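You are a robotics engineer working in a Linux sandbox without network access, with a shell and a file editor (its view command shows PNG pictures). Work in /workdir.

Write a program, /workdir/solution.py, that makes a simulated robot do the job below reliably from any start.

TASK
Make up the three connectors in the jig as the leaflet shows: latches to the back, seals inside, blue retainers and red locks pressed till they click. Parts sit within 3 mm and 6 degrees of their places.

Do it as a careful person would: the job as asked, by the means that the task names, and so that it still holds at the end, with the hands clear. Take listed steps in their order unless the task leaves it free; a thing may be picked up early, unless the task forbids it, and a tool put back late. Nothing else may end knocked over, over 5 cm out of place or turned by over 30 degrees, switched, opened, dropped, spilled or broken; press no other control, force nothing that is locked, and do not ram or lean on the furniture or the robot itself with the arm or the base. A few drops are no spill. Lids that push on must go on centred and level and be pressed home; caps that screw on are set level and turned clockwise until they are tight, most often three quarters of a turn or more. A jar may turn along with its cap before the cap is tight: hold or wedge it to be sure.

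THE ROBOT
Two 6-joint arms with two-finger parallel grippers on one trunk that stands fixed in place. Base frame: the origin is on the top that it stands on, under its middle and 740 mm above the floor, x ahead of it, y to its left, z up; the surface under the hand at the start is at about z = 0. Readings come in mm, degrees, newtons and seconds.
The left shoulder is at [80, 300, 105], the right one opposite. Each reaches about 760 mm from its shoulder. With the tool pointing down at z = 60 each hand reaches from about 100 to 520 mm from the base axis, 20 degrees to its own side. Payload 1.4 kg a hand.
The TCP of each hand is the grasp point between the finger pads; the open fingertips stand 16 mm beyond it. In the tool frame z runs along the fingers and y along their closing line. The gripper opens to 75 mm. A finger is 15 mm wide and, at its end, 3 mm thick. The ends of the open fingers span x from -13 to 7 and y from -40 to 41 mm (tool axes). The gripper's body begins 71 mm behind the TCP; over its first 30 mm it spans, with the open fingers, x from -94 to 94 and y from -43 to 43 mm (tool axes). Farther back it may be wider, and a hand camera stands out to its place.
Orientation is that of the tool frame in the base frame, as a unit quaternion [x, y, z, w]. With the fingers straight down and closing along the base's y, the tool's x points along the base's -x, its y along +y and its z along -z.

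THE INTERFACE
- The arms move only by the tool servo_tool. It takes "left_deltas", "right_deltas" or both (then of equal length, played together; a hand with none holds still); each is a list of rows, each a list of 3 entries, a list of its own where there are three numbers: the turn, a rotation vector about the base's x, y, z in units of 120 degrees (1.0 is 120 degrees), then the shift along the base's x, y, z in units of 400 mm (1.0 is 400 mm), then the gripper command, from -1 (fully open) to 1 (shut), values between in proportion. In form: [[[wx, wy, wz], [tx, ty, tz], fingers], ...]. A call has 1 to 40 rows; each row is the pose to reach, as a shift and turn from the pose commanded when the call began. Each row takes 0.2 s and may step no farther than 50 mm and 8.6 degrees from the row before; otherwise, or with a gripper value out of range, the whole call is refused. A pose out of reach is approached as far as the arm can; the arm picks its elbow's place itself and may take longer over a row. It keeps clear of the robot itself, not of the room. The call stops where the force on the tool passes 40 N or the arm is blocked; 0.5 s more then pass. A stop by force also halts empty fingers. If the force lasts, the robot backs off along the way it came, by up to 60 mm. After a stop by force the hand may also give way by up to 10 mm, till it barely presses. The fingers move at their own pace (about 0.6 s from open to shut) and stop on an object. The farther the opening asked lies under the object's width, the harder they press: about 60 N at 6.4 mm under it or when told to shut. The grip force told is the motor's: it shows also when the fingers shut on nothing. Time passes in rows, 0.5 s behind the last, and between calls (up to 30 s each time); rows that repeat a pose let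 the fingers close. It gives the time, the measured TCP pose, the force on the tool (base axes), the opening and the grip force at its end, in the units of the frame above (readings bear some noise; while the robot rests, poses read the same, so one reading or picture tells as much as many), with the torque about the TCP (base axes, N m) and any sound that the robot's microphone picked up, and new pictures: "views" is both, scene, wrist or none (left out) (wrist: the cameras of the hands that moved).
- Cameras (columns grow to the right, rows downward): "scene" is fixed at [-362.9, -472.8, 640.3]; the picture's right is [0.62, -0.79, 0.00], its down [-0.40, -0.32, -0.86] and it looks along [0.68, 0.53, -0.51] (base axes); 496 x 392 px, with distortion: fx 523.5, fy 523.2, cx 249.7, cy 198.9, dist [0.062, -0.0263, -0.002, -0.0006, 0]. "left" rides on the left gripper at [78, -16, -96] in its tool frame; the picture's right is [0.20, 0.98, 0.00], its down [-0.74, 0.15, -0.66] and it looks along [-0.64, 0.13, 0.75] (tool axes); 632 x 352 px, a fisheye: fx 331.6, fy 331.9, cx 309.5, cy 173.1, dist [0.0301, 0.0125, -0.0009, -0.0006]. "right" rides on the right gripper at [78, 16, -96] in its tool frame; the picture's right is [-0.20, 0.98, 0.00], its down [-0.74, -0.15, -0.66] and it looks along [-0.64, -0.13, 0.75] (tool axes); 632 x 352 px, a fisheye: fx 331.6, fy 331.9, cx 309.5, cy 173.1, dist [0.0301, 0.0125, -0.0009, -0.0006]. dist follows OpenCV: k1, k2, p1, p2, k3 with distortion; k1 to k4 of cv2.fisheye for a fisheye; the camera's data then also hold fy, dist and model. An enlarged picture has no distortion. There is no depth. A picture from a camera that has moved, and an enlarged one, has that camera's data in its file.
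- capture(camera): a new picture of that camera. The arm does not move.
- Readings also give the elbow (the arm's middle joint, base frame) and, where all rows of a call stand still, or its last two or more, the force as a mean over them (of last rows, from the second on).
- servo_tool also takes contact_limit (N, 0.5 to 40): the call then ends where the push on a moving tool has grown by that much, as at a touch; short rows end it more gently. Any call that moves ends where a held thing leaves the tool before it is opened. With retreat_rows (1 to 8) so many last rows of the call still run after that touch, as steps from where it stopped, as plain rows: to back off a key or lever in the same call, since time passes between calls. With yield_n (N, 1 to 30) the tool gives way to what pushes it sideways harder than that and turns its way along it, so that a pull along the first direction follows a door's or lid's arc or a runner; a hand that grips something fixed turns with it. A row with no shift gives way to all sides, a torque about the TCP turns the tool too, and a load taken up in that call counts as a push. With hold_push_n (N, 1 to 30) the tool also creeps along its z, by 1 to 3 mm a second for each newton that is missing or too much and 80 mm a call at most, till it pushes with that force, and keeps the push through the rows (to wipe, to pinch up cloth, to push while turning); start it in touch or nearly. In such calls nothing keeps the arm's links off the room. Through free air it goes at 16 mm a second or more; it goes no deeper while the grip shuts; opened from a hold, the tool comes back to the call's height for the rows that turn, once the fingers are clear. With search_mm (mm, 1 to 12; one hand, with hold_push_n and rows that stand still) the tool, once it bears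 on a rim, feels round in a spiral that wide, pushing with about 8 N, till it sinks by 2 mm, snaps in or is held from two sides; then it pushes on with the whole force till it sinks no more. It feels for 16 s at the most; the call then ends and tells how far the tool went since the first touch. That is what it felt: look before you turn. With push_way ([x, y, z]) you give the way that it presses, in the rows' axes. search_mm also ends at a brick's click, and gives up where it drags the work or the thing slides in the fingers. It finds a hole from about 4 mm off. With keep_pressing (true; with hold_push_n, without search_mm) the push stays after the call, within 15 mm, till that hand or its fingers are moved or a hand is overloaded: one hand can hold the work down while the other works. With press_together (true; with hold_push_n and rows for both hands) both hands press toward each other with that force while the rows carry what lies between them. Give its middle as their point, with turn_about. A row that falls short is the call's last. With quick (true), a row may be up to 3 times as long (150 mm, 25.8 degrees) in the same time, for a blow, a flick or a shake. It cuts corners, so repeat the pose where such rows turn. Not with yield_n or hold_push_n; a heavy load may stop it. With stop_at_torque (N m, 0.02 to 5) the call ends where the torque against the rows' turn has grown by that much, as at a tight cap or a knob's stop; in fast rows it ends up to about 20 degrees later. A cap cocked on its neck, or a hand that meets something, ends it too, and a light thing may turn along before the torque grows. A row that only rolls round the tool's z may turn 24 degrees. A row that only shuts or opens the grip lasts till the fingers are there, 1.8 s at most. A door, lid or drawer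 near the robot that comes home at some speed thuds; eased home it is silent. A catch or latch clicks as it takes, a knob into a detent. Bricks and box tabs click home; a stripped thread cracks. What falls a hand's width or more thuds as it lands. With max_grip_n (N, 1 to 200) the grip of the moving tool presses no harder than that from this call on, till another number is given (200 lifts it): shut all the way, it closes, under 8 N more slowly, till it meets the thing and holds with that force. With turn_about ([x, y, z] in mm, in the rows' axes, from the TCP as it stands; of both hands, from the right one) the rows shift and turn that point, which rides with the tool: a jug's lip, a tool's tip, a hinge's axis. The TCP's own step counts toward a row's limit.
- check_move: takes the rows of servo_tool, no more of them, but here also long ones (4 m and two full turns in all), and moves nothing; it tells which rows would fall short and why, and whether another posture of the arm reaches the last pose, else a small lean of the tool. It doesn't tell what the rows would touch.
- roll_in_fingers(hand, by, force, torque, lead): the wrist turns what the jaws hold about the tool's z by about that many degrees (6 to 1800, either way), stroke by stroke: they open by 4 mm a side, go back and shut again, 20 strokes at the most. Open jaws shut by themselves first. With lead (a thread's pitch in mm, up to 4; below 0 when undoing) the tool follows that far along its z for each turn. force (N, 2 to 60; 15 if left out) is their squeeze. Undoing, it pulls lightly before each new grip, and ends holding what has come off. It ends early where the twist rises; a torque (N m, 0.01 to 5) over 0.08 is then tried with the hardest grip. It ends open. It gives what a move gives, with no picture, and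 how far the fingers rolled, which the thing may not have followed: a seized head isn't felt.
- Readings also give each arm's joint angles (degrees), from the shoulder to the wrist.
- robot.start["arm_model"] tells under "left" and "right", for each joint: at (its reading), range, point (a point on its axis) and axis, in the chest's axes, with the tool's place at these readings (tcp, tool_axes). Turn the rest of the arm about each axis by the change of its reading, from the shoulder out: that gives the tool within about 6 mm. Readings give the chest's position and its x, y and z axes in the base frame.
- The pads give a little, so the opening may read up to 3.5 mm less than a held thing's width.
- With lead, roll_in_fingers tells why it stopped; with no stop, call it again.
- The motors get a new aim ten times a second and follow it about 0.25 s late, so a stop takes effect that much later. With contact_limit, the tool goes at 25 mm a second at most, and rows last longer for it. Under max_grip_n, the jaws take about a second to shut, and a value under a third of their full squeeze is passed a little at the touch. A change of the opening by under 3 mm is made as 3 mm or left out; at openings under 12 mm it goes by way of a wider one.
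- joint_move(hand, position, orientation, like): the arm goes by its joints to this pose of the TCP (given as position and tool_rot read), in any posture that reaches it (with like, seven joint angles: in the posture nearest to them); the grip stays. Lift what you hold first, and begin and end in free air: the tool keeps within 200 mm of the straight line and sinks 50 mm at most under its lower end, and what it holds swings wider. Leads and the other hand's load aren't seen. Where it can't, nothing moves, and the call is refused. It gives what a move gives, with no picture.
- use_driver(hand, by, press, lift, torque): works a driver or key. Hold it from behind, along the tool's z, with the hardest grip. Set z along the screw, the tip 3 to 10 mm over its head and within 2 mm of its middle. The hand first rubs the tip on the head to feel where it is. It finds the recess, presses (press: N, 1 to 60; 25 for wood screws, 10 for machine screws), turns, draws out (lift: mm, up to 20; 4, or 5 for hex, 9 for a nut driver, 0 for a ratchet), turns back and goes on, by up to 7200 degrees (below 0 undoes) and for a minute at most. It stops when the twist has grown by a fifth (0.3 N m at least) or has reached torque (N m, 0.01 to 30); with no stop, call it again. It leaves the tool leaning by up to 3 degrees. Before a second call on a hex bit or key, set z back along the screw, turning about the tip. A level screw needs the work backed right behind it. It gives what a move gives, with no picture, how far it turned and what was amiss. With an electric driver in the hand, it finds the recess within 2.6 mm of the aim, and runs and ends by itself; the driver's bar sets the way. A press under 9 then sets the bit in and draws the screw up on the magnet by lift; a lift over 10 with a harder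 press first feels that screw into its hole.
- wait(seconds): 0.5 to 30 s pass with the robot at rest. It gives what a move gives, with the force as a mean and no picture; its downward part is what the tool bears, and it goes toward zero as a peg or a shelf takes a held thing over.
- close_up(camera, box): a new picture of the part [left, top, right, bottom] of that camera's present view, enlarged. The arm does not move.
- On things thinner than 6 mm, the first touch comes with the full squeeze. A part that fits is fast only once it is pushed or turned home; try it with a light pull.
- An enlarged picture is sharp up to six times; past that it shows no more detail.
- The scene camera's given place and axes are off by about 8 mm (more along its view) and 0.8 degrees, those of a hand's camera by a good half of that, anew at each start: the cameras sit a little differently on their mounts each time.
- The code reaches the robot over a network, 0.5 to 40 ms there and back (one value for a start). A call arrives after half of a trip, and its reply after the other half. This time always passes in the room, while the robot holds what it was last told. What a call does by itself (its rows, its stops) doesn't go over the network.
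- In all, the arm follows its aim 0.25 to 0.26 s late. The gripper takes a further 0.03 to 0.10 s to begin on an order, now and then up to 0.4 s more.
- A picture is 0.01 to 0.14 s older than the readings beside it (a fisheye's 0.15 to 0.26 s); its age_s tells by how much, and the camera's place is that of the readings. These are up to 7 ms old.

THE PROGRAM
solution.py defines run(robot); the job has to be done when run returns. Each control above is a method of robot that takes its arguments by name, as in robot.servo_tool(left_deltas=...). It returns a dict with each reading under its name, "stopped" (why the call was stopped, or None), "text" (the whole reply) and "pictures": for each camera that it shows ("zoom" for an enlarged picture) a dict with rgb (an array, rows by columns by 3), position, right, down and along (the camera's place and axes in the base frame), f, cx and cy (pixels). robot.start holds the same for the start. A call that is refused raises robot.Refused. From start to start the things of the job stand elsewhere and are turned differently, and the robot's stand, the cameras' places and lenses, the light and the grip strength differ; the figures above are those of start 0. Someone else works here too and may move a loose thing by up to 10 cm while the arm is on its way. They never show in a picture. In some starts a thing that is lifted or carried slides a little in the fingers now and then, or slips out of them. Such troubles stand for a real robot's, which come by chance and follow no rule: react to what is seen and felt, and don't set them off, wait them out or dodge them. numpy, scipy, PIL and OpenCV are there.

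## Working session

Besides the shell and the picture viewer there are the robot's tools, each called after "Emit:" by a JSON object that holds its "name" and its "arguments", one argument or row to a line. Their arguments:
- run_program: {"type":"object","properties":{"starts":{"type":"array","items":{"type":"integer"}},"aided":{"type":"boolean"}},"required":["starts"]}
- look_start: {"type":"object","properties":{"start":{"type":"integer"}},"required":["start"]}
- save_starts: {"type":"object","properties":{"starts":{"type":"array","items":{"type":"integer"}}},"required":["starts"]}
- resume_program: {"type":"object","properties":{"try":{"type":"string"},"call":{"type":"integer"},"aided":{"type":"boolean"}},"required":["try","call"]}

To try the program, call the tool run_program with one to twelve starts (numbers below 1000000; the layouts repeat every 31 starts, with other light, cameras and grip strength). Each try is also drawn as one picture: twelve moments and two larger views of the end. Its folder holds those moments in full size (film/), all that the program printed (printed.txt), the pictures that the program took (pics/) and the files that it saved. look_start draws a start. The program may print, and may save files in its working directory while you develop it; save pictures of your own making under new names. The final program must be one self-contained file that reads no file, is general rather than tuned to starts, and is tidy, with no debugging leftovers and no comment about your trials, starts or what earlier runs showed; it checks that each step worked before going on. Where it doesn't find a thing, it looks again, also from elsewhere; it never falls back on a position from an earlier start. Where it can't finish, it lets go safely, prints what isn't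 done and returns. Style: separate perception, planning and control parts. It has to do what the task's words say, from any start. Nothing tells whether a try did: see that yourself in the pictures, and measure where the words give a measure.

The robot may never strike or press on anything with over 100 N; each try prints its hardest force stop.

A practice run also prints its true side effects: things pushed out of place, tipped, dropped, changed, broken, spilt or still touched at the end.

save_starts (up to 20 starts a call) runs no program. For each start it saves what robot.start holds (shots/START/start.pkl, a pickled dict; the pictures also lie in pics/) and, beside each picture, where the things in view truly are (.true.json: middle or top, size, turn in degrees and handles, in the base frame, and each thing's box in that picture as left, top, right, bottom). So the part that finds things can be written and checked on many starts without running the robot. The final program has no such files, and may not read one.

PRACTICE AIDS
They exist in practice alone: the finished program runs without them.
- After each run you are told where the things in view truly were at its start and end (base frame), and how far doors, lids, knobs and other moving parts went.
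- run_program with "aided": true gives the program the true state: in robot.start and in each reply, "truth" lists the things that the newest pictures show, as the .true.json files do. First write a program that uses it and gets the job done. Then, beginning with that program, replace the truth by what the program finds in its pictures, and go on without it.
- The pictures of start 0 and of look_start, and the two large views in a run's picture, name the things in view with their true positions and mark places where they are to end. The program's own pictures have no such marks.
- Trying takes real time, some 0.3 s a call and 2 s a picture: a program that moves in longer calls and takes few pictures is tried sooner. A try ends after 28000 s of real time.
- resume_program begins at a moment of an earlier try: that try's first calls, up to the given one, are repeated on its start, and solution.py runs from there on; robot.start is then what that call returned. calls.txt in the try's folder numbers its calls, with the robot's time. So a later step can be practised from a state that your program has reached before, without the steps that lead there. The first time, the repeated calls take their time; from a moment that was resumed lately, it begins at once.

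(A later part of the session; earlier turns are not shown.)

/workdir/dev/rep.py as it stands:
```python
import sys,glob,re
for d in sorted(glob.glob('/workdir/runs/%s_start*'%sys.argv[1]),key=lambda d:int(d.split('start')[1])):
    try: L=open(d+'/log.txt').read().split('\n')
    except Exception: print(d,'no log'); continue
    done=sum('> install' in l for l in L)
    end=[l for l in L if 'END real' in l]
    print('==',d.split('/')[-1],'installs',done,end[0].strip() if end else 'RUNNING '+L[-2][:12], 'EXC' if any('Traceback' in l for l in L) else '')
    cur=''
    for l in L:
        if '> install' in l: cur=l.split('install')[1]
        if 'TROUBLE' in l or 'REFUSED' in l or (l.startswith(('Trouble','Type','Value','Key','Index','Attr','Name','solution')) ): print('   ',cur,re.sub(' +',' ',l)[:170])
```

```bash
cd /workdir; cat dev/p5_plan.py
```

```text
class ArmModel:
    """An arm as it truly is: its chain, its stand, the offsets of its joint readings and its camera's mount."""

    def __init__(self, start, hand):
        self.chain = Chain(start, hand)
        self.base = self.chain.points[0]
        self.given_mount = inverse(read_tool(start, hand)) @ View(start["pictures"][hand]).frame
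        self.mount = self.camera_on_hand = self.given_mount
        self.offsets, self.stand = np.zeros(6), np.eye(4)

    def camera(self, joints):
        return self.stand @ self.chain.forward(joints + self.offsets) @ self.mount

    def hand(self, joints):
        return self.camera(joints) @ inverse(self.camera_on_hand)

    def solve(self, hand, seed=None, margin=4.0):
        """The joint readings that put the fingers at a pose, at least a margin within their limits."""
        tool = inverse(self.stand) @ hand @ self.camera_on_hand @ inverse(self.mount)
        wrist = apply(tool, WRIST) - self.base
        if np.hypot(*wrist[:2]) < 60 or length(wrist) > 610:
            return None
        if seed is None:
            roll = wrap(heading(tool[:3, 1]) - 90 - heading(wrist))
            seed = np.array([-heading(wrist) * self.chain.mirror, 20, 110, 50, 90, roll * self.chain.mirror])
        joints = self.chain.solve(tool, seed + self.offsets)
        if joints is None:
            return None
        joints = wrap(joints - self.offsets)
        return joints if self.freedom(joints) >= margin else None

    def freedom(self, joints):
        return float(np.minimum(joints - self.chain.limits[:, 0], self.chain.limits[:, 1] - joints).min())

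    def balls(self, joints, opening, load=()):
        """Balls (x, y, z, radius) that cover the hand, the points of its load and the links from the elbow on."""
        links = self.stand @ self.chain.links(joints + self.offsets)
        hand = links[-1] @ self.chain.tool @ self.mount @ inverse(self.camera_on_hand)
        points = np.einsum("jab,jb->ja", links[:, :3, :3], self.chain.points) + links[:, :3, 3]
        limb = np.vstack([np.linspace(points[2], points[3], 6), points[4:], apply(hand, WRIST * (1, 1, 0.7))])
        local = np.vstack([hand_balls(round(opening)), *(np.r_[point, 0.0] for point in load)])
        return np.vstack([np.c_[apply(hand, local[:, :3]), local[:, 3]], np.c_[limb, np.full(len(limb), 46.0)]])


def read_tool(reply, hand):
    return pose(reply[hand + "_position"], Rotation.from_quat(reply[hand + "_tool_rot"]).as_matrix())


def calibrate(model, sightings, jig, fixed):
    """Fit the joint offsets, the mount and the stand to sightings (joints, the jig in the camera's frame).

    The fingers are taken to be about where they were read at the start.
    Returns the jig's pose, which is fitted too unless it is fixed, and each sighting's misfit in mm.
    """
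    def unpack(values):
        model.offsets = values[:6]
        model.mount = nudged(model.camera_on_hand, values[6:9], values[9:12], FINGERTIP)
        model.stand = nudged(np.eye(4), spin=(*values[15:17], 0), about=model.base)
        model.stand[:3, 3] += model.chain.tool[:3, 3] + values[12:15] - model.hand(model.chain.home)[:3, 3]
        return pose((*(jig[:2, 3] + values[17:19]), PLATE_TOP), turn(Z, heading(jig[:3, 0]) + values[19]))

    def misfits(frame):
        return np.array([np.concatenate(difference(model.camera(joints) @ seen, frame)) * (1, 1, 1, 2.5, 2.5, 2.5)
                         for joints, seen in sightings])

    spread = np.r_[1.0, 1.0, 1.0, 3.0, 3.0, 5.0, np.full(3, 1.5), np.full(3, 0.6), 3.0, 3.0, 2.0, 0.6, 0.6,
                   np.array([40, 40, 10]) * (0.005 if fixed else 1)]
    result = least_squares(lambda values: np.r_[misfits(unpack(values)).ravel() / 0.6, values / spread],
                           np.zeros(20), loss="soft_l1", f_scale=2.0)
    frame = unpack(result.x)
    return jig if fixed else frame, np.linalg.norm(misfits(frame), axis=1)


@lru_cache(maxsize=None)
def hand_balls(opening):
    """Balls on the fingers, the gripper's body and the camera, in the hand's frame."""
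    balls = []
    for z in (15, 12, 9, 6, 2, -3, -9, -16, -25, -36, -48, -58):
        far = np.interp(-z, (-15, -2, 36, 54, 62), (-5, -16, -42, -75, -105))
        thick, radius = np.interp(-z, (-15, 11, 62), (2.5, 7.3, 29)), 1.0 + (15 - z) * 0.07
        for x in np.linspace(far + 0.5, 6.5, 2 + int((7 - far) / (3 + 2 * radius))):
            balls += [(x, side * (opening / 2 + y), z, radius) for side in (-1, 1) for y in (1.0, thick - 0.5)]
    balls += [(x, y, -82, 17) for x in range(-90, 1, 18) for y in (-32, -11, 11, 32)]
    balls += [(x, y, -100, 27) for x in (25, 55, 80) for y in (-20, 20)]
    return np.array(balls)


class Obstacles:
    """The table top and a set of boxes."""

    def __init__(self, placed, balls):
        boxes = [(frame @ pose((low + high) / 2), (high - low) / 2) for blocks, frame in placed for low, high in blocks]
        boxes += [(pose(ball[:3]), np.full(3, 0.85 * ball[3])) for ball in balls]
        self.centres = np.array([frame[:3, 3] for frame, _ in boxes])
        self.rots = np.array([frame[:3, :3] for frame, _ in boxes])
        self.halves = np.array([half for _, half in boxes])

    def distances(self, points, which=slice(None)):
        beyond = np.abs((points[None] - self.centres[which, None]) @ self.rots[which]) - self.halves[which, None]
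        return np.linalg.norm(np.maximum(beyond, 0), axis=2) + np.minimum(beyond.max(axis=2), 0)

    def clearance(self, balls, table=True):
        """The smallest gap that the balls leave, up to 30 mm."""
        near = self.distances(balls[::8, :3]).min(axis=1) < 130
        gaps = self.distances(balls[:, :3], near) - balls[:, 3]
        return float(min(gaps.min(initial=30.0), (balls[:, 2] - balls[:, 3]).min() if table else 30.0))


def joint_line(start, goal, step=2.0):
    return list(np.linspace(start, goal, 2 + int(np.abs(goal - start).max() / step)))


def folded(swing):
    """The joints of a posture with the hand high up and near its own base."""
    return np.array([swing, -18.0, 113.0, 83.0, 90.0, 0.0])


PARKED = folded(-35)
LOOKOUTS = {"sideways": (-18, 113, 83, 90, -70), "backways": (-18, 113, 83, 90, 70),
            "ahead": (-12, 95, 83, 90, 0), "far": (12, 72, 83, 90, 0)}      # the joints after the first


def routes(model, start, goal, clearance, rng, margin=14.0):
    """Yield lists of postures from start to goal between which the arm stays clear."""
    def ladder(joints):
        """The postures straight above one, as far up as that gains room."""
        rungs, gaps = [joints], [clearance(joints)]
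        while len(rungs) < 10 and min(gaps[0], 3) - 1 < gaps[-1] < margin + 6:
            above = model.solve(nudged(model.hand(rungs[-1]), 10 * Z), rungs[-1], margin=1)
            if above is None:
                break
            rungs.append(above)
            gaps.append(clearance(above))
        return rungs[:1 + int(np.argmax(np.array(gaps) - 0.5 * np.arange(len(gaps))))]

    def free(joints):
        needs = [least + 0.3 * np.abs(joints - end).max() for least, end in zip(margins, ends)]
        return clearance(joints) >= min(margin, *needs)

    def drawn_in(joints, share):
        return joints + share * (folded(joints[0]) - joints) * (1, 1, 1, 1, 1, 0)

    up, down = [start], [goal]
    for attempt in range(-1, 200):
        if attempt == 0:
            up, down = ladder(start), ladder(goal)
        if attempt <= 0:
            ends = up[-1], down[-1]
            margins = [min(margin, clearance(end) - 1.0) for end in ends]
        shares = [(0, 0.2, 0.5, 1)[max(attempt, 0)]] * 2 if attempt < 4 else rng.uniform(0, 1, 2)
        vias = [drawn_in(end, share) for end, share in zip(ends, shares)]
        if attempt >= 4:
            cruise = rng.uniform((0, -22, -15, -25, -10, -110), (0, 10, 22, 3, 10, 110))
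            vias[1:1] = [folded(end[0] + rng.uniform(-25, 25)) + cruise for end in ends][:attempt % 3]
        route = [ends[0], *vias, ends[1]]
        if all(map(free, vias)) and all(free(joints) for a, b in zip(route, route[1:]) for joints in joint_line(a, b, 2.5)):
            yield up[1:] + vias + down[::-1]


def viewpoints(model, target, distances, clearance, rng, count, margin):
    """Random clear postures from which the camera sees a point beyond the fingertips."""
    postures = []
    for _ in range(60 * count):
        rot = turn(rng.normal(0, 14, 3) * (1, 1, 0), 1.0) @ turn(Z, rng.uniform(0, 360)) @ DOWN
        sight = model.camera_on_hand[:3, :3] @ unit(np.array([rng.uniform(-0.15, 0.15), -0.27, 1.0]))
        origin = target - rot @ (model.camera_on_hand[:3, 3] + sight * rng.uniform(*distances))
        joints = model.solve(pose(origin, rot))
        if joints is not None and clearance(joints) >= margin:
            postures.append(joints)
            if len(postures) == count:
                break
    return postures


class Scene:
    """What is known of the work place. A part is named by its kind and size."""

    def __init__(self, bases):
        self.fixed = [(ROBOT_STAND, np.eye(4))] + [(ARM_FOOT, pose((*base[:2], 0))) for base in bases]
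        self.bases, self.jig, self.leaflet = bases, None, None
        self.parts, self.seated, self.spots = {}, set(), []

    def enter(self, part, frame):
        """Note a loose part. One that was taken for it before is then of another size."""
        shape = shape_of(part)
        for other in [other for other in self.parts if other[0] == part[0] and other not in self.seated]:
            if length(apply(self.parts[other], shape_of(other).middle) - apply(frame, shape.middle)) < 9:
                del self.parts[other]
        spare = [(part[0], size) for size in range(3) if (part[0], size) not in self.parts]
        if part in self.parts and spare:
            self.parts[min(spare, key=lambda other: abs(other[1] - part[1]))] = self.parts[part]
        self.parts[part] = frame

    def things(self, skip=None):
        fixtures = [(shape, frame) for shape, frame in ((JIG, self.jig), (LEAFLET, self.leaflet)) if frame is not None]
        return fixtures + [(shape_of(part), frame) for part, frame in self.parts.items() if part != skip]

    def obstacles(self, balls, skip=None):
        return Obstacles(self.fixed + [(shape.blocks, frame) for shape, frame in self.things(skip)], balls)

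    def landing(self, eye, place):
        """Where a part would be that lies on the first thing in the line of sight to a place."""
        points = np.linspace(place + (eye - place) * (75 - place[2]) / (eye[2] - place[2]), place, 36)
        things = Obstacles([(shape.blocks, frame) for shape, frame in self.things()], ())
        near = things.distances(points).min(axis=0) < min(place[2], 12) - 1
        return points[near.argmax()] if near.any() else place

    def receiver(self, part):
        """The shape and pose of what takes a part."""
        housing = ("housing", part[1])
        if part == housing:
            return JIG, self.jig
        return CAPPED[part[1]] if part[0] == "lock" else shape_of(housing), self.parts[housing]

    def seat(self, part):
        return self.receiver(part)[1] @ seat_in_receiver(part)


class Grasp:
    """The hand's pose in a part's frame, the width between the fingers there, and what speaks against it."""

    def __init__(self, frame, width, spare, cost):
        self.frame, self.width, self.opening, self.cost = frame, width, width + spare, cost
        self.closed = self      # the grasp as it is once the fingers have closed

    def lopsided(self, shift):
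        """The same grasp begun with the hand to one side and wider open: one finger sweeps the part to the other."""
        spare = self.opening - self.width + 2 * abs(shift)
        grasp = Grasp(self.frame @ pose(shift * Y), self.width, spare, self.cost + abs(shift))
        grasp.closed = self
        return grasp


def tumbles_needed(kind, up):
    """How many quarter turns a part is from an attitude in which it can be taken to be put in."""
    return int(up[2] < 1 and up[1] == 0) if kind == "lock" else 1 - int(up[2])


def grasps(part, frame, to_insert):
    """The ways to take a part that lies at a pose, either to insert it or only to move it."""
    def add(rot, on_part, on_hand, cost):
        found.append(Grasp(pose(on_part - rot @ on_hand, rot), width, spare, cost + 1.5 * (14 - spare)))

    kind, shape, up, found = part[0], shape_of(part), upward(frame), []
    if to_insert and tumbles_needed(kind, up):
        return found
    for closing, spare in product((X, -X, Y, -Y, Z, -Z), (14, 8)):
        if closing @ up:
            continue
        rot, width = np.array([np.cross(up, closing), closing, -up]).T, (shape.high - shape.low) @ np.abs(closing)
        point = CORES[kind] + closing * ((shape.middle - CORES[kind]) @ closing)
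        point = point - up * min(4.0, point @ up - (shape.points @ up).min() - 2.5)
        cost = 0 if closing[0] else 10
        if not to_insert:
            for tilt, shift in [(tilt, 0) for tilt in (0, 10, -10, 20, -20, 33, -33, 40, -40)] + [(0, 5), (-10, 9)]:
                add(rot @ turn(Y, tilt), point + shift * rot[:, 0], (0.5 - np.sign(tilt) * 4.5, 0, 16),
                    cost + abs(tilt) + 15 * (abs(tilt) > 33) + 2 * shift)
        elif kind == "lock" and rot[2, 0] < 0:
            for tilt in (28, 20):
                add(rot @ turn(Y, tilt), LOCK_HEAD, (-1.5, 0, 13.2), 28 - tilt)
        elif closing[0] and up[2] or kind == "housing":
            point[2] = {"housing": 22.0, "seal": 5.7, "retainer": PLUG + 1.5, "lock": LOCK_HEAD[2] - 3}[kind]
            add(rot, point, (0.5, 0, 16), cost)
    return found


def pinches(part, frame):
    """The ways to take a leaning part by its highest edge, with the fingers upright."""
    shape, found = shape_of(part), []
    for closing, depth in product((X, -X, Y, -Y), (6, 4.5, 3)):
        if abs(frame[2, :3] @ closing) < 0.2 and frame[2, :3] @ upward(frame) < 0.99:
            up = unit(frame[2, :3] - closing * (frame[2, :3] @ closing))
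            rot, peak = np.array([np.cross(up, closing), closing, -up]).T, shape.points[(shape.points @ up).argmax()]
            point = peak + closing * ((shape.middle - peak) @ closing) - depth * up
            found.append(Grasp(pose(point - rot @ (0.5, 0, 16), rot), (shape.high - shape.low) @ np.abs(closing), 6, 90 - 5 * depth))
    return found


def tipped_attitudes(part, frame, grasp):
    """The attitudes, toward a better face, in which a part may be let go from a slanting grasp."""
    slant, needed = grasp.frame[:3, 0] @ upward(frame), tumbles_needed(part[0], upward(frame))
    if not needed or abs(slant) < 0.3:
        return []
    turned = [levelled(frame[:3, :3]) @ turn(grasp.frame[:3, 1], -np.sign(slant) * angle)
              for angle in ((90, 82) if part[0] == "housing" else (90, 75, 62))]
    up = upward(turned[0])
    return turned if (up[1] != 0 if part[0] == "lock" else tumbles_needed(part[0], up) < needed) else []


def entry(part, held):
    """How deep a held part goes into its seat before the fingertips meet the housing or its retainer."""
    beyond_fingers = apply(inverse(held), TIP_CORNERS)[:, 2].min()
    return min(DEPTHS[part[0]], beyond_fingers - (9.5 if part[0] == "lock" else 0.3))


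def twins(part):
    """The turns of a part that make no difference to it."""
    return [np.eye(4)] if part[0] == "housing" else [np.eye(4), pose(rot=turn(Z, 180))]


class Access:
    """Judges poses of one hand.

    permits tells whether the robot would take the arm through some postures; failures are poses that went wrong.
    """

    def __init__(self, model, obstacles, permits, failures):
        self.model, self.obstacles, self.permits, self.failures = model, obstacles, permits, failures

    def discomfort(self, hand, opening, lift=LIFT, tolerance=0.0):
        """How awkward it is to come straight down to a pose of the hand; infinite where that can't be done."""
        joints, cost = None, 0.0
        for height, least in ((0, 0.5), (lift / 3, 1.0), (lift, 3.0)):
            joints = self.model.solve(nudged(hand, height * Z), joints, margin=2.5 - tolerance)
            if joints is None:
                return np.inf
            balls = self.model.balls(joints, opening)
            gap = self.obstacles.clearance(balls, table=False)
            if gap < least - tolerance or (balls[:, 2] - balls[:, 3] * np.where(balls[:, 3] > 3, 1.2, -1)).min() < -2 * tolerance:
                return np.inf
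            cost = max(cost, 8 * max(0, 3 - gap) + 1.5 * max(0, 12 - self.model.freedom(joints)))
        inward = (self.model.base - hand[:3, 3]) * (1, 1, 0)
        if near_body(hand[:3, 3], [self.model.base]) and not tolerance:
            way = [self.model.solve(nudged(hand, height * Z + 3 * unit(inward)), joints, 0) for height in (lift, lift / 2, -2)]
            if any(joints is None for joints in way) or not self.permits(way, opening):
                return np.inf
        cost += 45 * sum(max(map(length, difference(hand, failure))) < 15 for failure in self.failures)
        return cost + 0.1 * max(0, length(inward) - 350) + 0.1 * max(0, 210 - length(inward))

    def closes(self, hand, grasp):
        """Whether the fingers meet nothing on their way to the part."""
        sweep = (hand_balls(round(opening)) for opening in np.arange(grasp.width, grasp.opening, 8))
        return all(self.obstacles.clearance(np.c_[apply(hand, balls[:, :3]), balls[:, 3]], table=False) > 0 for balls in sweep)

    def blindness(self, hand, points):
        """The share of some points that things hide from the camera, at a pose of the hand."""
        rays = unit(apply(hand, self.model.camera_on_hand[:3, 3]) - points)
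        along = points[:, None] + rays[:, None] * np.arange(6, 90, 6)[:, None]
        return float((self.obstacles.distances(along.reshape(-1, 3)).min(axis=0).reshape(len(points), -1) < 0).any(axis=1).mean())


def near_body(point, bases):
    return length(point[:2]) < 190 or min(length((point - base)[:2]) for base in bases) < 215


def cheapest(plans):
    """Of plans that each begin with their cost: the rest of the best one, or None."""
    plans = [plan for plan in plans if np.isfinite(plan[0])]
    return min(plans, key=lambda plan: plan[0])[1:] if plans else None


class FetchPlanner:
    """Chooses the arm and the grasp for a part, and where to set it down first if it can't go straight in."""
    MOVE = 150      # what one more move of the part is reckoned to cost

    def __init__(self, scene, part, accesses):
        self.scene, self.part, self.accesses, self.known = scene, part, accesses, {}
        self.frame, self.seat, self.shape = scene.parts[part], scene.seat(part), shape_of(part)
        self.fitters = [name for name in accesses
                        if any(np.isfinite(self.at_seat(name, grasp)) for grasp in grasps(part, self.seat, True))]

    def at(self, name, place, grasp):
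        """The cost of a grasp on the part at a place."""
        access, hand = self.accesses[name], place @ grasp.frame
        key = name, grasp.opening, tuple(hand.round(1).ravel())
            self.known[key] = access.discomfort(hand, grasp.opening)
            if place is self.frame and np.isfinite(self.known[key]):
                blindness = access.blindness(hand, apply(place, self.shape.points))
                self.known[key] += 60 * blindness ** 2 if access.closes(hand, grasp) else np.inf

    def at_seat(self, name, grasp):
        upright = grasps(self.part, self.seat, True)[0] if self.part[0] == "lock" else grasp
        return min(self.at(name, nudged(self.seat, 12 * Z) @ twin, upright) for twin in twins(self.part))

    def ways_in(self, place):
        """The ways (cost, arm, grasp) to take the part from a place straight to its seat."""
        for name, grasp in product(self.fitters, grasps(self.part, place, True)):
            if np.isfinite(self.at_seat(name, grasp)):
                yield self.at_seat(name, grasp) + grasp.cost + self.at(name, place, grasp), name, grasp

    def prospect(self, place):
        """What it will cost to get the part in once it lies at a place."""
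        needed, choices = tumbles_needed(self.part[0], upward(place)), grasps(self.part, place, False)
        if needed:
            choices = [grasp for grasp in choices if tipped_attitudes(self.part, place, grasp)]
        direct = min((way[0] for way in self.ways_in(place)), default=np.inf)
        if np.isfinite(direct):
            return min(direct, self.MOVE - 1)
        handy = any(np.isfinite(self.at(name, place, grasp))
                    for name, grasp in product(self.accesses if needed else self.fitters, choices))
        return self.MOVE * (2 * needed + (1 if handy else 2))

    def lifts(self):
        """The best ways (cost, arm, grasp, attitudes to let go in) to lift the part where it lies."""
        lifts, up, plain = [], upward(self.frame), grasps(self.part, self.frame, False)
        lopsided = [grasp.lopsided(share * (WIDEST - grasp.opening) / 2) for grasp in plain for share in (0.5, -0.5, 1, -1)]
        for choices in (plain, pinches(self.part, self.frame), lopsided):
            for name, grasp in product(self.accesses, choices) if not lifts else ():
                tipped = tipped_attitudes(self.part, self.frame, grasp)
                bonus = 4 * self.MOVE + 100 * abs(grasp.frame[:3, 0] @ up) if tipped else 0
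                cost = self.at(name, self.frame, grasp) + grasp.cost
                lifts += [(cost - bonus, name, grasp, tipped or [levelled(self.frame[:3, :3])])] if np.isfinite(cost) else []
        return sorted(lifts, key=lambda lift: lift[0])[:6]

    def detour(self, spot, lifter):
        def stretch(name):
            return max(0, length((spot - self.accesses[name].model.base)[:2]) - 350)
        return (30 + 0.03 * (length(spot - self.frame[:3, 3]) + length(spot - self.seat[:3, 3]))
                + 0.2 * (stretch(lifter) + min(map(stretch, self.fitters))))

    def plan(self):
        """The arm, the grasp and the place to set the part down (None: in its seat); None if there is no way."""
        def least():
            return min((plan[0] for plan in plans), default=np.inf)

        plans = [(*way, None) for way in self.ways_in(self.frame)]
        lifts = self.lifts() if self.fitters and least() > 30 else []
        if not lifts:
            return cheapest(plans)
        now = np.inf if np.isfinite(least()) else self.prospect(self.frame)
        spots = sorted(free_spots(self.scene, self.accesses[lifts[0][1]]), key=lambda spot: self.detour(spot, lifts[0][1]))
        for tried, spot in enumerate(spots[:30]):
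            detour = self.detour(spot, lifts[0][1])
            if least() < detour + lifts[0][0] + 20 or tried > 11 and np.isfinite(least()):
                break
            for (cost, name, grasp, attitudes), yaw in product(lifts, range(0, 360, 30)):
                for shortfall, rot in enumerate(attitudes):
                    place = clear_of_table(resting(self.shape, turn(Z, yaw) @ rot, spot), grasp.frame)
                    total = cost + detour + 5 * shortfall
                    total += self.at(name, place, grasp.closed) if total < least() else 0
                    if total < least():
                        prospect = self.prospect(resting(self.shape, levelled(place[:3, :3]), spot))
                        plans += [(total + 2 * prospect, name, grasp, place)] if prospect < now else []
        return cheapest(plans)


def plan_fetch(scene, part, accesses):
    return FetchPlanner(scene, part, accesses).plan()


def touch_pose(part, frame, rot, side):
    """The pose of the hand, turned so, that rests on top of a part, and the point that touches.

    It touches with the shut fingers (side 0), or with the wide open finger on one side of its y (1 or -1).
    """
    shape, up = shape_of(part), upward(frame)
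    top = CORES[part[0]] + up * ((shape.points - CORES[part[0]]) @ up).max()
    tip = np.array([1.5 + np.clip(-40 * rot[2, 0], -5.5, 5.5), side * (WIDEST / 2 + 1.2), 16])
    return pose(apply(frame, top) - rot @ tip, rot), tip


def plan_drag(scene, part, accesses):
    """Choose the arm, the turn of its hand, the side that touches and the shift by which a fingertip draws a part into the open."""
    shape, frame, shifts = shape_of(part), scene.parts[part], []
    if apply(frame, shape.points)[:, 2].min() > PLATE_TOP + NEST_RIM + 3:
        return None
    index, share = shape.samples(3.0)
    points = apply(frame, shape.a[index] + (shape.b - shape.a)[index] * share[:, None]) + 2.5 * Z
    obstacles = scene.obstacles((), part)
    for way in (turn(Z, angle) @ X for angle in range(0, 360, 15)):
        gaps = [obstacles.distances(points + way * distance).min() for distance in range(0, 65, 4)]
        for count in (6, 11, 16):
            end = points.mean(axis=0) + way * 4 * count
            nearest = min(length((end - base)[:2]) for base in scene.bases)
            cramped = max(0, 190 - length(end[:2])) + max(0, 215 - nearest) + max(0, nearest - 380)
            scraping = max(0, min(gaps[0], 2) - min(gaps[:count + 1]))
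            shifts.append((20 * scraping + 3 * max(0, 14 - gaps[count]) + 0.5 * cramped + 0.4 * count, way * 4 * count))
    shifts, touches, plans = sorted(shifts, key=lambda shift: shift[0])[:8], [], []
    for (name, access), yaw, tilt, (roll, side) in product(accesses.items(), range(0, 360, 20), (0, 20, -20, 35, -35),
                                                           ((0, 0), (20, 0), (-20, 0), (0, 1), (0, -1))):
        hand = touch_pose(part, frame, turn(Z, yaw) @ DOWN @ turn(Y, tilt) @ turn(X, roll), side)[0]
        cost = access.discomfort(hand, WIDEST * abs(side), tolerance=1e-6) + 0.5 * np.hypot(tilt, roll) + 10 * abs(side)
        touches += [(cost, name, hand, side)] if np.isfinite(cost) else []
    for cost, name, hand, side in sorted(touches, key=lambda touch: touch[0])[:150]:
        access, opening = accesses[name], WIDEST * abs(side)
        if len(plans) < 24 and np.isfinite(access.discomfort(hand, opening)):
            cost += 40 * access.blindness(hand, apply(frame, shape.points))
            for drawback, shift in shifts:
                way = max(access.discomfort(nudged(hand, share * shift), opening, tolerance=1e-6) for share in (0.3, 0.6, 1))
                plans += [(cost + drawback + way, name, hand[:3, :3], side, shift)] if np.isfinite(way) else []
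    return cheapest(plans)


def free_spots(scene, access):
    return [spot for spot in scene.spots
            if access.obstacles.distances(spot[None] + 10 * Z).min() > 45 and not near_body(spot, scene.bases)]


def clear_of_table(place, hand_on_part):
    """A held part's pose, raised as far as the fingertips need."""
    return nudged(place, max(0, 1.5 - apply(place @ hand_on_part, TIP_CORNERS)[:, 2].min()) * Z)


def lock_angle(held):
    """By how much a held lock's tongue points away from the fingers' line, toward the camera."""
    return float(np.degrees(np.arctan2(-held[0, 2], -held[2, 2])))


def swung(held, angle):
    """A lock's pose in the hand once it is swung to an angle. Its head creeps between the pads meanwhile."""
    change = angle - lock_angle(held)
    return nudged(held, 0.07 * change * X, change * Y, apply(held, LOCK_HEAD))


def swing_pose(edge, held, tilt, gap=0.0):
    """The hand's pose, tilted so, that has a held lock's tongue at an edge, whose y points away from the plate."""
    rot = turn(X, tilt) @ turn(Z, 90) @ DOWN
    return edge @ pose(np.array([0, gap + 1.75, -7.5]) - rot @ held[:3, 3], rot)


def plan_swing(scene, part, held, access, opening):
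    """Choose where on the edge of the jig's plate a lock is swung, and the hand's tilt at the outset."""
    angle, plans = lock_angle(held), []
    loose = [apply(frame, shape_of(other).middle) for other, frame in scene.parts.items() if other not in scene.seated | {part}]
    for x, (y, yaw) in product(np.linspace(-105, 115, 12), ((PLATE_BACK, 0), (PLATE_FRONT, 180))):
        edge = scene.jig @ pose((x, y, 0), turn(Z, yaw))
        crowding = sum(max(0, 50 - length(middle - apply(edge, 12 * Y))) for middle in loose)
        cost = crowding + 0.02 * abs(x - NESTS[part[1]]) + access.discomfort(swing_pose(edge, swung(held, 0), 0, -2), opening, 25)
        for tilt in {float(np.clip(angle - lean, 0, 25)) for lean in (37, 50, 90)} if np.isfinite(cost) else ():
            outset = access.discomfort(swing_pose(edge, held, tilt, 4), opening, 25)
            plans.append((cost + outset - 0.4 * tilt, edge, tilt))
    return cheapest(plans)


def plan_parking(scene, part, held, hand, access, opening):
    """A free place on the table for a held part, on the face that is nearest to being down."""
    shape, rot, plans = shape_of(part), levelled((hand @ held)[:3, :3]), []
    for spot in sorted(free_spots(scene, access), key=lambda spot: length(spot - hand[:3, 3])):
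        for yaw in range(-180, 180, 30) if len(plans) < 40 else ():
            place = clear_of_table(resting(shape, turn(Z, yaw) @ rot, spot), inverse(held))
            cost = access.discomfort(place @ inverse(held), opening + 12) + 0.05 * (length(spot - hand[:3, 3]) + abs(yaw))
            plans += [(cost, place)] if np.isfinite(cost) else []
    return cheapest(plans)
```

```bash
cd /workdir; cat dev/p6_arm.py dev/p4_find.py
```

```text
# ========================================================================================= control

class Trouble(Exception):
    """A step did not go as planned."""


class Arm:
    """Moves one arm along paths of joint readings, and takes its camera's pictures."""
    STIFFNESS = np.array([80.0, 80.0, 80.0, 10.0, 10.0, 10.0])      # N m per radian
    LAG = np.array([0.25, 0.48, 0.40, 0.42, 0.47, 0.44])            # how far friction holds a joint back
    EASE = (0.3, 0.55, 0.75, 0.88, 0.95, 1.0)

    def __init__(self, robot, name):
        self.robot, self.name = robot, name
        self.model = ArmModel(robot.start, name)
        self.chain = self.model.chain
        self.lens = View(robot.start["pictures"][name])
        self.clicks, self.failures = 0, []
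        self.read(robot.start)
        self.aim, self.lead, self.synced = self.joints, np.zeros(6), False
        self.grip, self.gains, self.calibrated = -1.0, 1.0, False

    def ask(self, control, **arguments):
        try:
            return getattr(self.robot, control)(**arguments)
        except self.robot.Refused as refusal:
            raise Trouble(f"{control} was refused: {refusal}") from None

    def read(self, reply):
        self.reply, self.opening = reply, reply[self.name + "_width"]
        heard = str(reply.get("heard", ""))
        self.clicks += heard.count("snap") + heard.count("click") - heard.count("pop")
        angles = np.array(reply[self.name + "_joint angles"])[Chain.JOINTS]
        finer = self.chain.solve(read_tool(reply, self.name), angles)
        self.joints = angles if finer is None else finer

    @property
    def hand(self):
        return self.model.hand(self.joints)

    def sync(self):
        """Make the commanded pose a known one. The hand has to be in free air."""
        tool = self.chain.forward(self.joints)
        quaternion = Rotation.from_matrix(tool[:3, :3]).as_quat()
        with suppress(Trouble):
            reply = self.ask("joint_move", hand=self.name, position=tool[:3, 3].tolist(), orientation=quaternion.tolist(),
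                             like=np.insert(self.joints, 2, 0.0).tolist())
            self.aim, self.synced = self.joints, True
            self.read(reply)

    def rows(self, aims, grip):
        """The aims as the robot's rows. Each turn is taken the way round that follows from the one before."""
        origin, last, rows = self.chain.forward(self.aim), np.zeros(3), []
        for aim in aims:
            shift, spin = difference(self.chain.forward(aim), origin)
            last = min((spin, spin - 360 * unit(spin), spin + 360 * unit(spin)), key=lambda other: length(other - last))
            rows.append([(last / 120).tolist(), (shift / 400).tolist(), grip])
        return {self.name + "_deltas": rows}

    def allows(self, route, grip):
        """Whether the robot would go through the postures without meeting itself or a joint's end."""
        aims = [aim for a, b in zip([self.aim] + route, route) for aim in joint_line(a, b, 6.0)[1:]]
        picks = np.unique(np.linspace(0, len(aims) - 1, 40).round().astype(int))
        with suppress(Trouble):
            return "fall short" not in self.ask("check_move", **self.rows([aims[i] for i in picks], grip))["text"]
        return False

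    def permits(self, postures, opening):
        """Whether the robot would go through the postures, coming from above."""
        above = [np.r_[folded(joints[0])[:5], joints[5]] for joints in (self.aim, postures[0])]
        return self.allows(above + postures, 1 - min(opening, 75) / 37.5)

    def play(self, aims, hold=1, **options):
        """Command the joints through the aims, one row to each unless they lie far apart."""
        aims = [row for a, b in zip([self.aim] + aims, aims) for row in self.rows_between(a, b, 1.1)] + [aims[-1]] * hold
        for first in range(0, len(aims), 22):
            batch = aims[first:first + 22]
            self.read(self.ask("servo_tool", **self.rows(batch, self.grip), **options))
            self.aim = batch[-1]
            if self.reply["stopped"] or "out of reach" in self.reply["text"]:
                self.aim, self.synced = self.joints, False
                raise Trouble(f"the {self.name} arm was stopped: {self.reply['stopped'] or 'out of reach'}")

    def follow(self, path, pace=1.0, **options):
        """Move through postures, with each joint's aim ahead of it by its lag."""
        aims, last = [self.aim], self.joints
        for joints in path:
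            self.lead = np.where(np.abs(joints - last) > 0.12, self.LAG * np.sign(joints - last), self.lead)
            aims += self.rows_between(aims[-1], joints + self.lead, pace)
            last = joints
        self.play(aims[1:], **options)

    def rows_between(self, start, goal, pace):
        tools = [self.chain.forward(joints) for joints in np.linspace(start, goal, 5)]
        size = max(max(length(shift) / 36, length(spin) / 7) for shift, spin in map(difference, tools[1:], tools))
        return list(np.linspace(start, goal, 2 + int(4 * size / pace))[1:])

    def reach(self, hand, seed=None):
        joints = self.model.solve(hand, self.joints if seed is None else seed, margin=0.5)
        if joints is None:
            raise Trouble(f"a pose is out of the {self.name} arm's reach")
        return joints

    def slide(self, hand, step=8.0, **options):
        """Move the fingers along a straight line."""
        start = self.hand
        shift, spin = difference(hand, start)
        path = [self.joints]
        for share in np.linspace(0, 1, 2 + int(max(length(shift), 2 * length(spin)) / step))[1:]:
            path.append(self.reach(nudged(start, share * shift, share * spin), path[-1]))
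        self.follow(path[1:], **options)

    def lift(self, height, lean=0.0):
        """Go up by a height, or as far as the arm reaches; with a lean, also away from the arm's foot."""
        start, path = self.hand, [self.joints]
        way = Z + lean * unit((start[:3, 3] - self.model.base) * (1, 1, 0))
        for rise in np.linspace(0, height, 2 + int(height / 8))[1:]:
            joints = self.model.solve(nudged(start, rise * way), path[-1], margin=0.5)
            if joints is None:
                break
            path.append(joints)
        if path[1:]:
            self.follow(path[1:], pace=0.3)

    def settle(self, hand, point, tolerance=0.6, way=-Z, tries=4):
        """Ease the hand down to a pose, till a point of it lies within the tolerance, sideways.

        Friction leaves a joint at a known lag only after a fair move, so each joint takes a run-up.
        """
        goal = self.reach(hand)
        travel = goal - self.reach(nudged(hand, -12 * way), goal)
        signs = np.where(np.abs(travel) > 0.3, np.sign(travel), (1, 1, 1, 1, 1, 1))
        if abs(travel[4]) <= 0.3:
            swing = self.chain.jacobian(goal)[1][:3]
            signs[4] = -signs[0] * np.sign(swing[:, 0] @ swing[:, 4])
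        travel = signs * np.maximum(np.abs(travel), 1.8)
        self.lead = self.LAG * signs
        for _ in range(tries):
            run_up = self.rows_between(self.aim, goal - travel, 0.6) + [goal - travel]
            self.play(run_up + [goal + self.lead - (1 - share) * travel for share in self.EASE])
            miss = apply(hand, point) - apply(self.hand, point)
            if length(np.cross(miss, way)) < tolerance and abs(miss @ way) < 1.2:
                break
            self.lead = self.lead + 0.6 * (goal - self.joints)

    def descend(self, hand):
        """Go on down from a settled pose, in one smooth move."""
        start, goal = self.aim, self.reach(hand) + self.lead
        count = max(4, int(length(hand[:3, 3] - self.hand[:3, 3]) / 3.5))
        shares = 1 - np.linspace(1, 0, count + 1)[1:] ** 1.5
        self.play([start + share * (goal - start) for share in shares])

    def push(self, hand, point, force):
        """Aim at a pose, and so far beyond it that a point of the hand presses with a force (a vector, in N)."""
        joints = self.reach(hand)
        jacobian = self.chain.jacobian(joints)[1]
        lever = hand[:3, :3] @ point
        torques = (np.degrees(jacobian[:3].T @ force) + jacobian[3:].T @ np.cross(lever, force)) / 1000
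        self.play(self.rows_between(self.aim, joints + self.lead + np.degrees(torques / self.STIFFNESS), 0.15))

    def over(self, hand, point):
        """How far a point of the hand is above where it would be at a pose."""
        return float(apply(self.hand, point)[2] - apply(hand, point)[2])

    def set_fingers(self, opening, squeeze=200):
        self.grip = float(np.clip(1 - opening / 37.5, -1, 1))
        self.play([self.aim], hold=6 if squeeze < 200 else 3, max_grip_n=squeeze)

    def view_of(self, picture):
        view = View(picture, gains=self.gains)
        finer = self.chain.solve(view.frame @ inverse(self.model.given_mount), self.joints)
        view.joints = self.joints = self.joints if finer is None else finer
        view.frame = self.model.camera(self.joints)
        view.blockers = [(fingers_shape(self.opening), self.hand, 0.8)]
        return view

    def look(self):
        return self.view_of(self.ask("capture", camera=self.name)["pictures"][self.name])

    def zoom(self, point, radius):
        """An enlarged picture of what lies within a radius of a point."""
        lens = self.lens
        lens.frame = self.model.camera(self.joints)
        half = float(np.clip(radius * lens.scale(point), 30, lens.size.min() / 2 - 1))
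        middle = np.clip(lens.project(point)[0], half, lens.size - half - 0.5)
        reply = self.ask("close_up", camera=self.name, box=np.r_[middle - half, middle + half].tolist())
        return self.view_of(reply["pictures"]["zoom"])


def best(fits, count=1):
    return sorted(fits, key=lambda fit: -fit.score)[:count]


def find_fingers(view, opening):
    """Where the fingers truly are, in a view whose frame is the camera's given place on the hand."""
    shape = fingers_shape(opening)
    shape.middle = FINGERTIP
    rough = [sweep(view, shape, pose(unit(FINGERTIP - view.eye) * depth), 12) for depth in range(-21, 22, 3)]
    return best(refine([view], shape, fit.frame, (10, 6, 3, 3), (15, 0.6), np.eye(4)) for fit in best(rough, 3))[0]


def colour_gains(view, fingers):
    """The gains that give the fingers their known grey, and so take out a camera's colour cast."""
    inside = cv2.erode(silhouette(view, fingers.shape, fingers.frame), np.ones((9, 9), np.uint8)) > 0
    gains = np.exp((0.0, 0.0, -0.07) - np.median(np.log(view.smooth + 6)[inside] - np.log(view.smooth[inside][:, 1:2] + 6), axis=0))
    return gains / gains.min()


def blobs(view, colour, height, areas, hidden=None):
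    """The places, on a level, of the patches of a colour whose area (square mm) is in a range."""
    mask = view.tint(colour) > 0.5
    if hidden is not None:
        mask &= ~hidden
    count, _, stats, centres = cv2.connectedComponentsWithStats(mask.astype(np.uint8))
    places = []
    for label in range(1, count):
        if stats[label, cv2.CC_STAT_AREA] >= 12 and view.rays(centres[label])[0, 2] < -0.25:
            place = view.on_level(centres[label], height)[0]
            if areas[0] < stats[label, cv2.CC_STAT_AREA] / view.scale(place) ** 2 < areas[1]:
                places.append(place)
    return places


def find_jig(view):
    """The jig in a wide view, from pairs of patches that lie as far apart as two of its nests."""
    rough = []
    for a, b in permutations(blobs(view, "slate", PLATE_TOP + NEST_RIM, (400, 3500))[:12], 2):
        for first, second in combinations(NESTS, 2):
            stretch = (second - first) / length(b - a)
            if abs(stretch - 1) < 0.2:
                rot = turn(Z, heading(b - a))
                origin = view.eye + (a - view.eye) * stretch - rot @ (first, 0, NEST_RIM - 3)
                rough.append(sweep(view, JIG, pose(origin, rot), 10))
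    fits = [refine([view], JIG, fit.frame, (12, 8, 5, 3, 3), (30, 6)) for fit in best(rough, 4)]
    return best(fits + [Fit(JIG, np.eye(4))])[0]


def track(view, shape, guess, radius, slack, depths=(0,), yaws=(0,)):
    """Find a shape near a guessed pose. Depths and yaws are further guesses to start from."""
    middle = apply(guess, shape.middle)
    rough = [sweep(view, shape, nudged(guess, unit(middle - view.eye) * depth, Z * yaw, middle), radius)
             for depth in depths for yaw in yaws]
    starts = [fit.frame for fit in best(rough, 3)] + [guess]
    return best(refine([view], shape, start, (12, 6, 3, 3), slack, guess) for start in starts)[0]


def table_map(views, points):
    """For each point on the table: 1 if a view shows bare table there, -1 if all show else, 0 if none sees it."""
    bare, seen = np.zeros(points.shape[:2], bool), np.zeros(points.shape[:2], bool)
    for view in views:
        pixels = view.project(points.reshape(-1, 3)).reshape(*points.shape[:2], 2)
        shown = view.holds(pixels) & (sample(view.covered(4).astype(np.float32), pixels) == 0) & (pixels[..., 1] < 0.84 * view.size[1])
        bare |= shown & (sample(view.tint("green"), pixels) > 0.5)
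        seen |= shown
    return (2.0 * bare - seen).astype(np.float32)


def find_leaflet(views, jig, cell=3.0):
    """The leaflet behind the jig: a straight edge of its width, with bare table before and beside it."""
    template = np.zeros((int(90 / cell), int(450 / cell)), np.float32)
    front, side = int(12 / cell), int(15 / cell)
    template[:front] = 1.0
    template[front:3 * front, :side] = template[front:3 * front, -side:] = 4.0
    template[front:, side:-side] = -0.4
    template[front:2 * front, side:-side] = -1.0
    xs, ys = np.meshgrid(np.arange(-450, 450, cell), np.arange(40, 480, cell))
    grid = np.stack([xs, ys, 0 * xs], axis=-1)
    level = pose((*jig[:2, 3], 0), jig[:3, :3])
    wide = np.stack(np.meshgrid(np.arange(-660, 660, cell), np.arange(-660, 660, cell), [0.0]), axis=-1)[:, :, 0]
    chart, fits = table_map(views, apply(level, wide)), []
    for yaw in np.arange(-45, 45.1, 1.0):
        turned = sample(chart, (grid @ turn(Z, yaw).T + 660)[..., :2] / cell)
        scores = cv2.matchTemplate(turned, template, cv2.TM_CCORR) / np.abs(template).sum()
        row, column = np.unravel_index(scores.argmax(), scores.shape)
        foot = grid[row + front, column + template.shape[1] // 2]
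        fits.append(Fit(LEAFLET, level @ pose(rot=turn(Z, yaw)) @ pose(foot, turn(X, -LEAFLET_LEAN)), scores.max()))
    return best(fits)[0]


def find_walls(views, jig, bases, cell=6.0):
    """Blocks, in the jig's frame, beyond the table's back and its ends: walls may stand there."""
    steps = np.arange(-720, 720, cell)
    grid = np.stack(np.meshgrid(steps, steps, [-PLATE_TOP]), axis=-1)[:, :, 0]
    bare = grid[cv2.erode((table_map(views, apply(jig, grid)) > 0).astype(np.uint8), np.ones((5, 5), np.uint8)) > 0]
    walls = []
    for way in (-X, X, Y):
        edge = np.percentile(bare @ way, 99.7)
        if edge < 690 and edge > (apply(inverse(jig), bases) @ way).max() + 300:
            walls.append(way * (edge + 1000) + np.array([[-1000.0], [1000.0]]))
    return walls


def resting(shape, rot, place, floor=0.0):
    """The pose of a shape that touches a level, turned so, with its middle over a place."""
    frame = pose(rot=rot)
    return pose((*(place - apply(frame, shape.middle))[:2], floor - apply(frame, shape.points)[:, 2].min()), rot)


def lies_flat(shape, frame):
    return frame[2, :3] @ upward(frame) > 0.995 and apply(frame, shape.points)[:, 2].min() < 3.0


def identify(view, kind, place, sizes, floor=0.0, leaning=False):
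    """The part of a kind that lies about a place, on a level: on its usual face, or else in any attitude."""
    usual = turn(X, 90 if kind == "lock" else 0)
    attitudes = [usual]
    if leaning:
        attitudes = [turn(turn(Z, way) @ X, tilt) @ usual for tilt in (15, 35) for way in range(0, 360, 45)]
        attitudes += [turn(axis, angle) @ usual for axis, angle in ((X, 0), (X, 90), (X, -90), (X, 180), (Y, 90), (Y, -90))]
    fits = []
    for shape in (SHAPES[kind][size] for size in sizes):
        rough = [sweep(view, shape, resting(shape, turn(Z, yaw) @ rot, place, floor), 22)
                 for rot in attitudes for yaw in range(0, 180 if kind in ("seal", "retainer") and not leaning else 360, 15 if leaning else 10)]
        for fit in best(rough, 8 if leaning else 3):
            prior = resting(shape, fit.frame[:3, :3], apply(fit.frame, shape.middle), floor)
            slack = ((10, 10, 5), 10) if leaning else ((10, 10, 1.5), (1, 1, 10))
            fits.append(sized(view, refine([view], shape, fit.frame, (10, 6, 4, 3), slack, prior)))
    return best(fits)[0]


def convincing(fit, leniency=0.0, support=25):
    return fit.score > (0.72 if fit.shape.colour == "white" else 0.85) - leniency and fit.support > support


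def bare_spots(views, jig, cell=5.0):
    """Places about the jig where the views show nothing but table within 40 mm."""
    xs, ys = np.meshgrid(np.arange(-400, 400, cell), np.arange(-250, 150, cell))
    grid = apply(pose((*jig[:2, 3], 0), jig[:3, :3]), np.stack([xs, ys, 0 * xs], axis=-1))
    bare = cv2.distanceTransform(np.pad(table_map(views, grid) > 0, 1).astype(np.uint8), cv2.DIST_L2, 5)[1:-1, 1:-1]
    return list(grid[::6, ::6][bare[::6, ::6] * cell > 40])
```

```bash
cd /workdir; ls runs | tail -8; cat dev/show.sh; python dev/rep.py 033 | cut -c1-220 | tail -60
```

```text
031_start18
032_start18
033_start13
033_start18
033_start19
033_start36
033_start39
033_start42
#!/bin/bash
# show.sh run start from to [width]
awk -v a=$3 -v b=$4 '$1+0>=a && $1+0<=b' /workdir/runs/$1_start$2/log.txt | grep -v "= push\|^ \+File" | sed 's/  */ /g' | cut -c1-${5:-170}
== 033_start13 installs 12 692  973.7  END real 1336 cpu 84 pics 160 rss 681 
     (housing, 1)  145 167.2 # TROUBLE the medium housing is no longer where it was
     (seal, 1)  347 442.2 # TROUBLE the medium seal sits too deep between the fingers
== 033_start18 installs 12 1062 1075.8  END real 1495 cpu 91 pics 164 rss 612 
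     (housing, 0)  163 202.8 # TROUBLE the small housing is no longer where it was
     (seal, 2)  258 268.6 # TROUBLE the left arm was stopped: out of reach
     (seal, 2)  326 282.6 # TROUBLE the left arm was stopped: out of reach
     (seal, 0)  783 665.6 # TROUBLE the small seal sits too deep between the fingers
== 033_start19 installs 12 669  898.6  END real 1179 cpu 71 pics 147 rss 552 
== 033_start36 installs 12 1988 1609.7  END real 2247 cpu 233 pics 214 rss 560 
     (seal, 1)  454 619.3 # TROUBLE the medium seal sits too deep between the fingers
     (retainer, 0)  663 881.8 # TROUBLE the small retainer is no longer where it was
     (lock, 0)  862 1101.2 # TROUBLE the left arm was stopped: out of reach
     (lock, 0)  909 1122.5 # TROUBLE the left arm was stopped: out of reach
     (lock, 0)  910 1123.2 # TROUBLE in recover the left arm was stopped: out of reach
     (lock, 0)  954 1145.0 # TROUBLE the left arm was stopped: out of reach
     (lock, 0)  955 1145.7 # TROUBLE in recover the left arm was stopped: out of reach
     (lock, 0)  998 1166.6 # TROUBLE the left arm was stopped: out of reach
     (lock, 0)  999 1167.3 # TROUBLE in recover the left arm was stopped: out of reach
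     (lock, 0) 1041 1186.4 # TROUBLE the left arm was stopped: out of reach
     (lock, 0) 1042 1187.2 # TROUBLE in recover the left arm was stopped: out of reach
     (lock, 0) 1086 1209.0 # TROUBLE the left arm was stopped: out of reach
     (lock, 0) 1087 1209.8 # TROUBLE in recover the left arm was stopped: out of reach
     (lock, 0) 1131 1232.5 # TROUBLE the left arm was stopped: out of reach
     (lock, 0) 1182 1255.5 # TROUBLE the left arm was stopped: out of reach
     (lock, 0) 1229 1270.0 # TROUBLE the left arm was stopped: out of reach
     (lock, 0) 1278 1283.0 # TROUBLE the left arm was stopped: out of reach
     (lock, 0) 1325 1296.8 # TROUBLE the left arm was stopped: out of reach
     (lock, 0) 1376 1319.8 # TROUBLE the left arm was stopped: out of reach
     (lock, 0) 1377 1320.5 # TROUBLE in recover the left arm was stopped: out of reach
     (lock, 0) 1426 1343.1 # TROUBLE the left arm was stopped: out of reach
     (lock, 0) 1427 1343.9 # TROUBLE in recover the left arm was stopped: out of reach
     (lock, 0) 1477 1366.3 # TROUBLE the left arm was stopped: out of reach
     (lock, 0) 1478 1367.0 # TROUBLE in recover the left arm was stopped: out of reach
     (lock, 0) 1528 1389.8 # TROUBLE the left arm was stopped: out of reach
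     (lock, 0) 1578 1412.7 # TROUBLE the left arm was stopped: out of reach
     (lock, 0) 1628 1435.8 # TROUBLE the left arm was stopped: out of reach
     (lock, 0) 1629 1436.5 # TROUBLE in recover the left arm was stopped: out of reach
     (lock, 0) 1679 1459.5 # TROUBLE the left arm was stopped: out of reach
     (lock, 0) 1680 1460.2 # TROUBLE in recover the left arm was stopped: out of reach
     (lock, 0) 1730 1483.7 # TROUBLE the left arm was stopped: out of reach
     (lock, 0) 1781 1506.9 # TROUBLE the left arm was stopped: out of reach
     (lock, 0) 1782 1507.6 # TROUBLE in recover the left arm was stopped: out of reach
     (lock, 0) 1833 1530.4 # TROUBLE the left arm was stopped: out of reach
     (lock, 0) 1834 1531.2 # TROUBLE in recover the left arm was stopped: out of reach
     (lock, 0) 1882 1554.1 # TROUBLE the left arm was stopped: out of reach
     (lock, 0) 1932 1577.2 # TROUBLE the left arm was stopped: out of reach
     (lock, 0) 1982 1600.4 # TROUBLE the left arm was stopped: out of reach
     (lock, 0) 1983 1601.1 # TROUBLE in recover the left arm was stopped: out of reach
== 033_start39 installs 12 1337 1557.7  END real 2218 cpu 369 pics 359 rss 559 
     (retainer, 0)  551 650.2 # TROUBLE there is no way to fetch the small retainer
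     (retainer, 0)  639 745.9 # TROUBLE there is no way to fetch the small retainer
     (retainer, 0)  726 850.2 # TROUBLE the small retainer is no longer where it was
     (retainer, 0)  815 927.0 # TROUBLE the small retainer is no longer where it was
     (retainer, 0)  903 993.6 # TROUBLE there is no way to fetch the small retainer
     (retainer, 0)  993 1094.3 # TROUBLE the small retainer is no longer where it was
== 033_start42 installs 12 806 1066.7  END real 1409 cpu 97 pics 183 rss 602 
     (seal, 1)  459 588.9 # TROUBLE the medium seal sits too deep between the fingers
```

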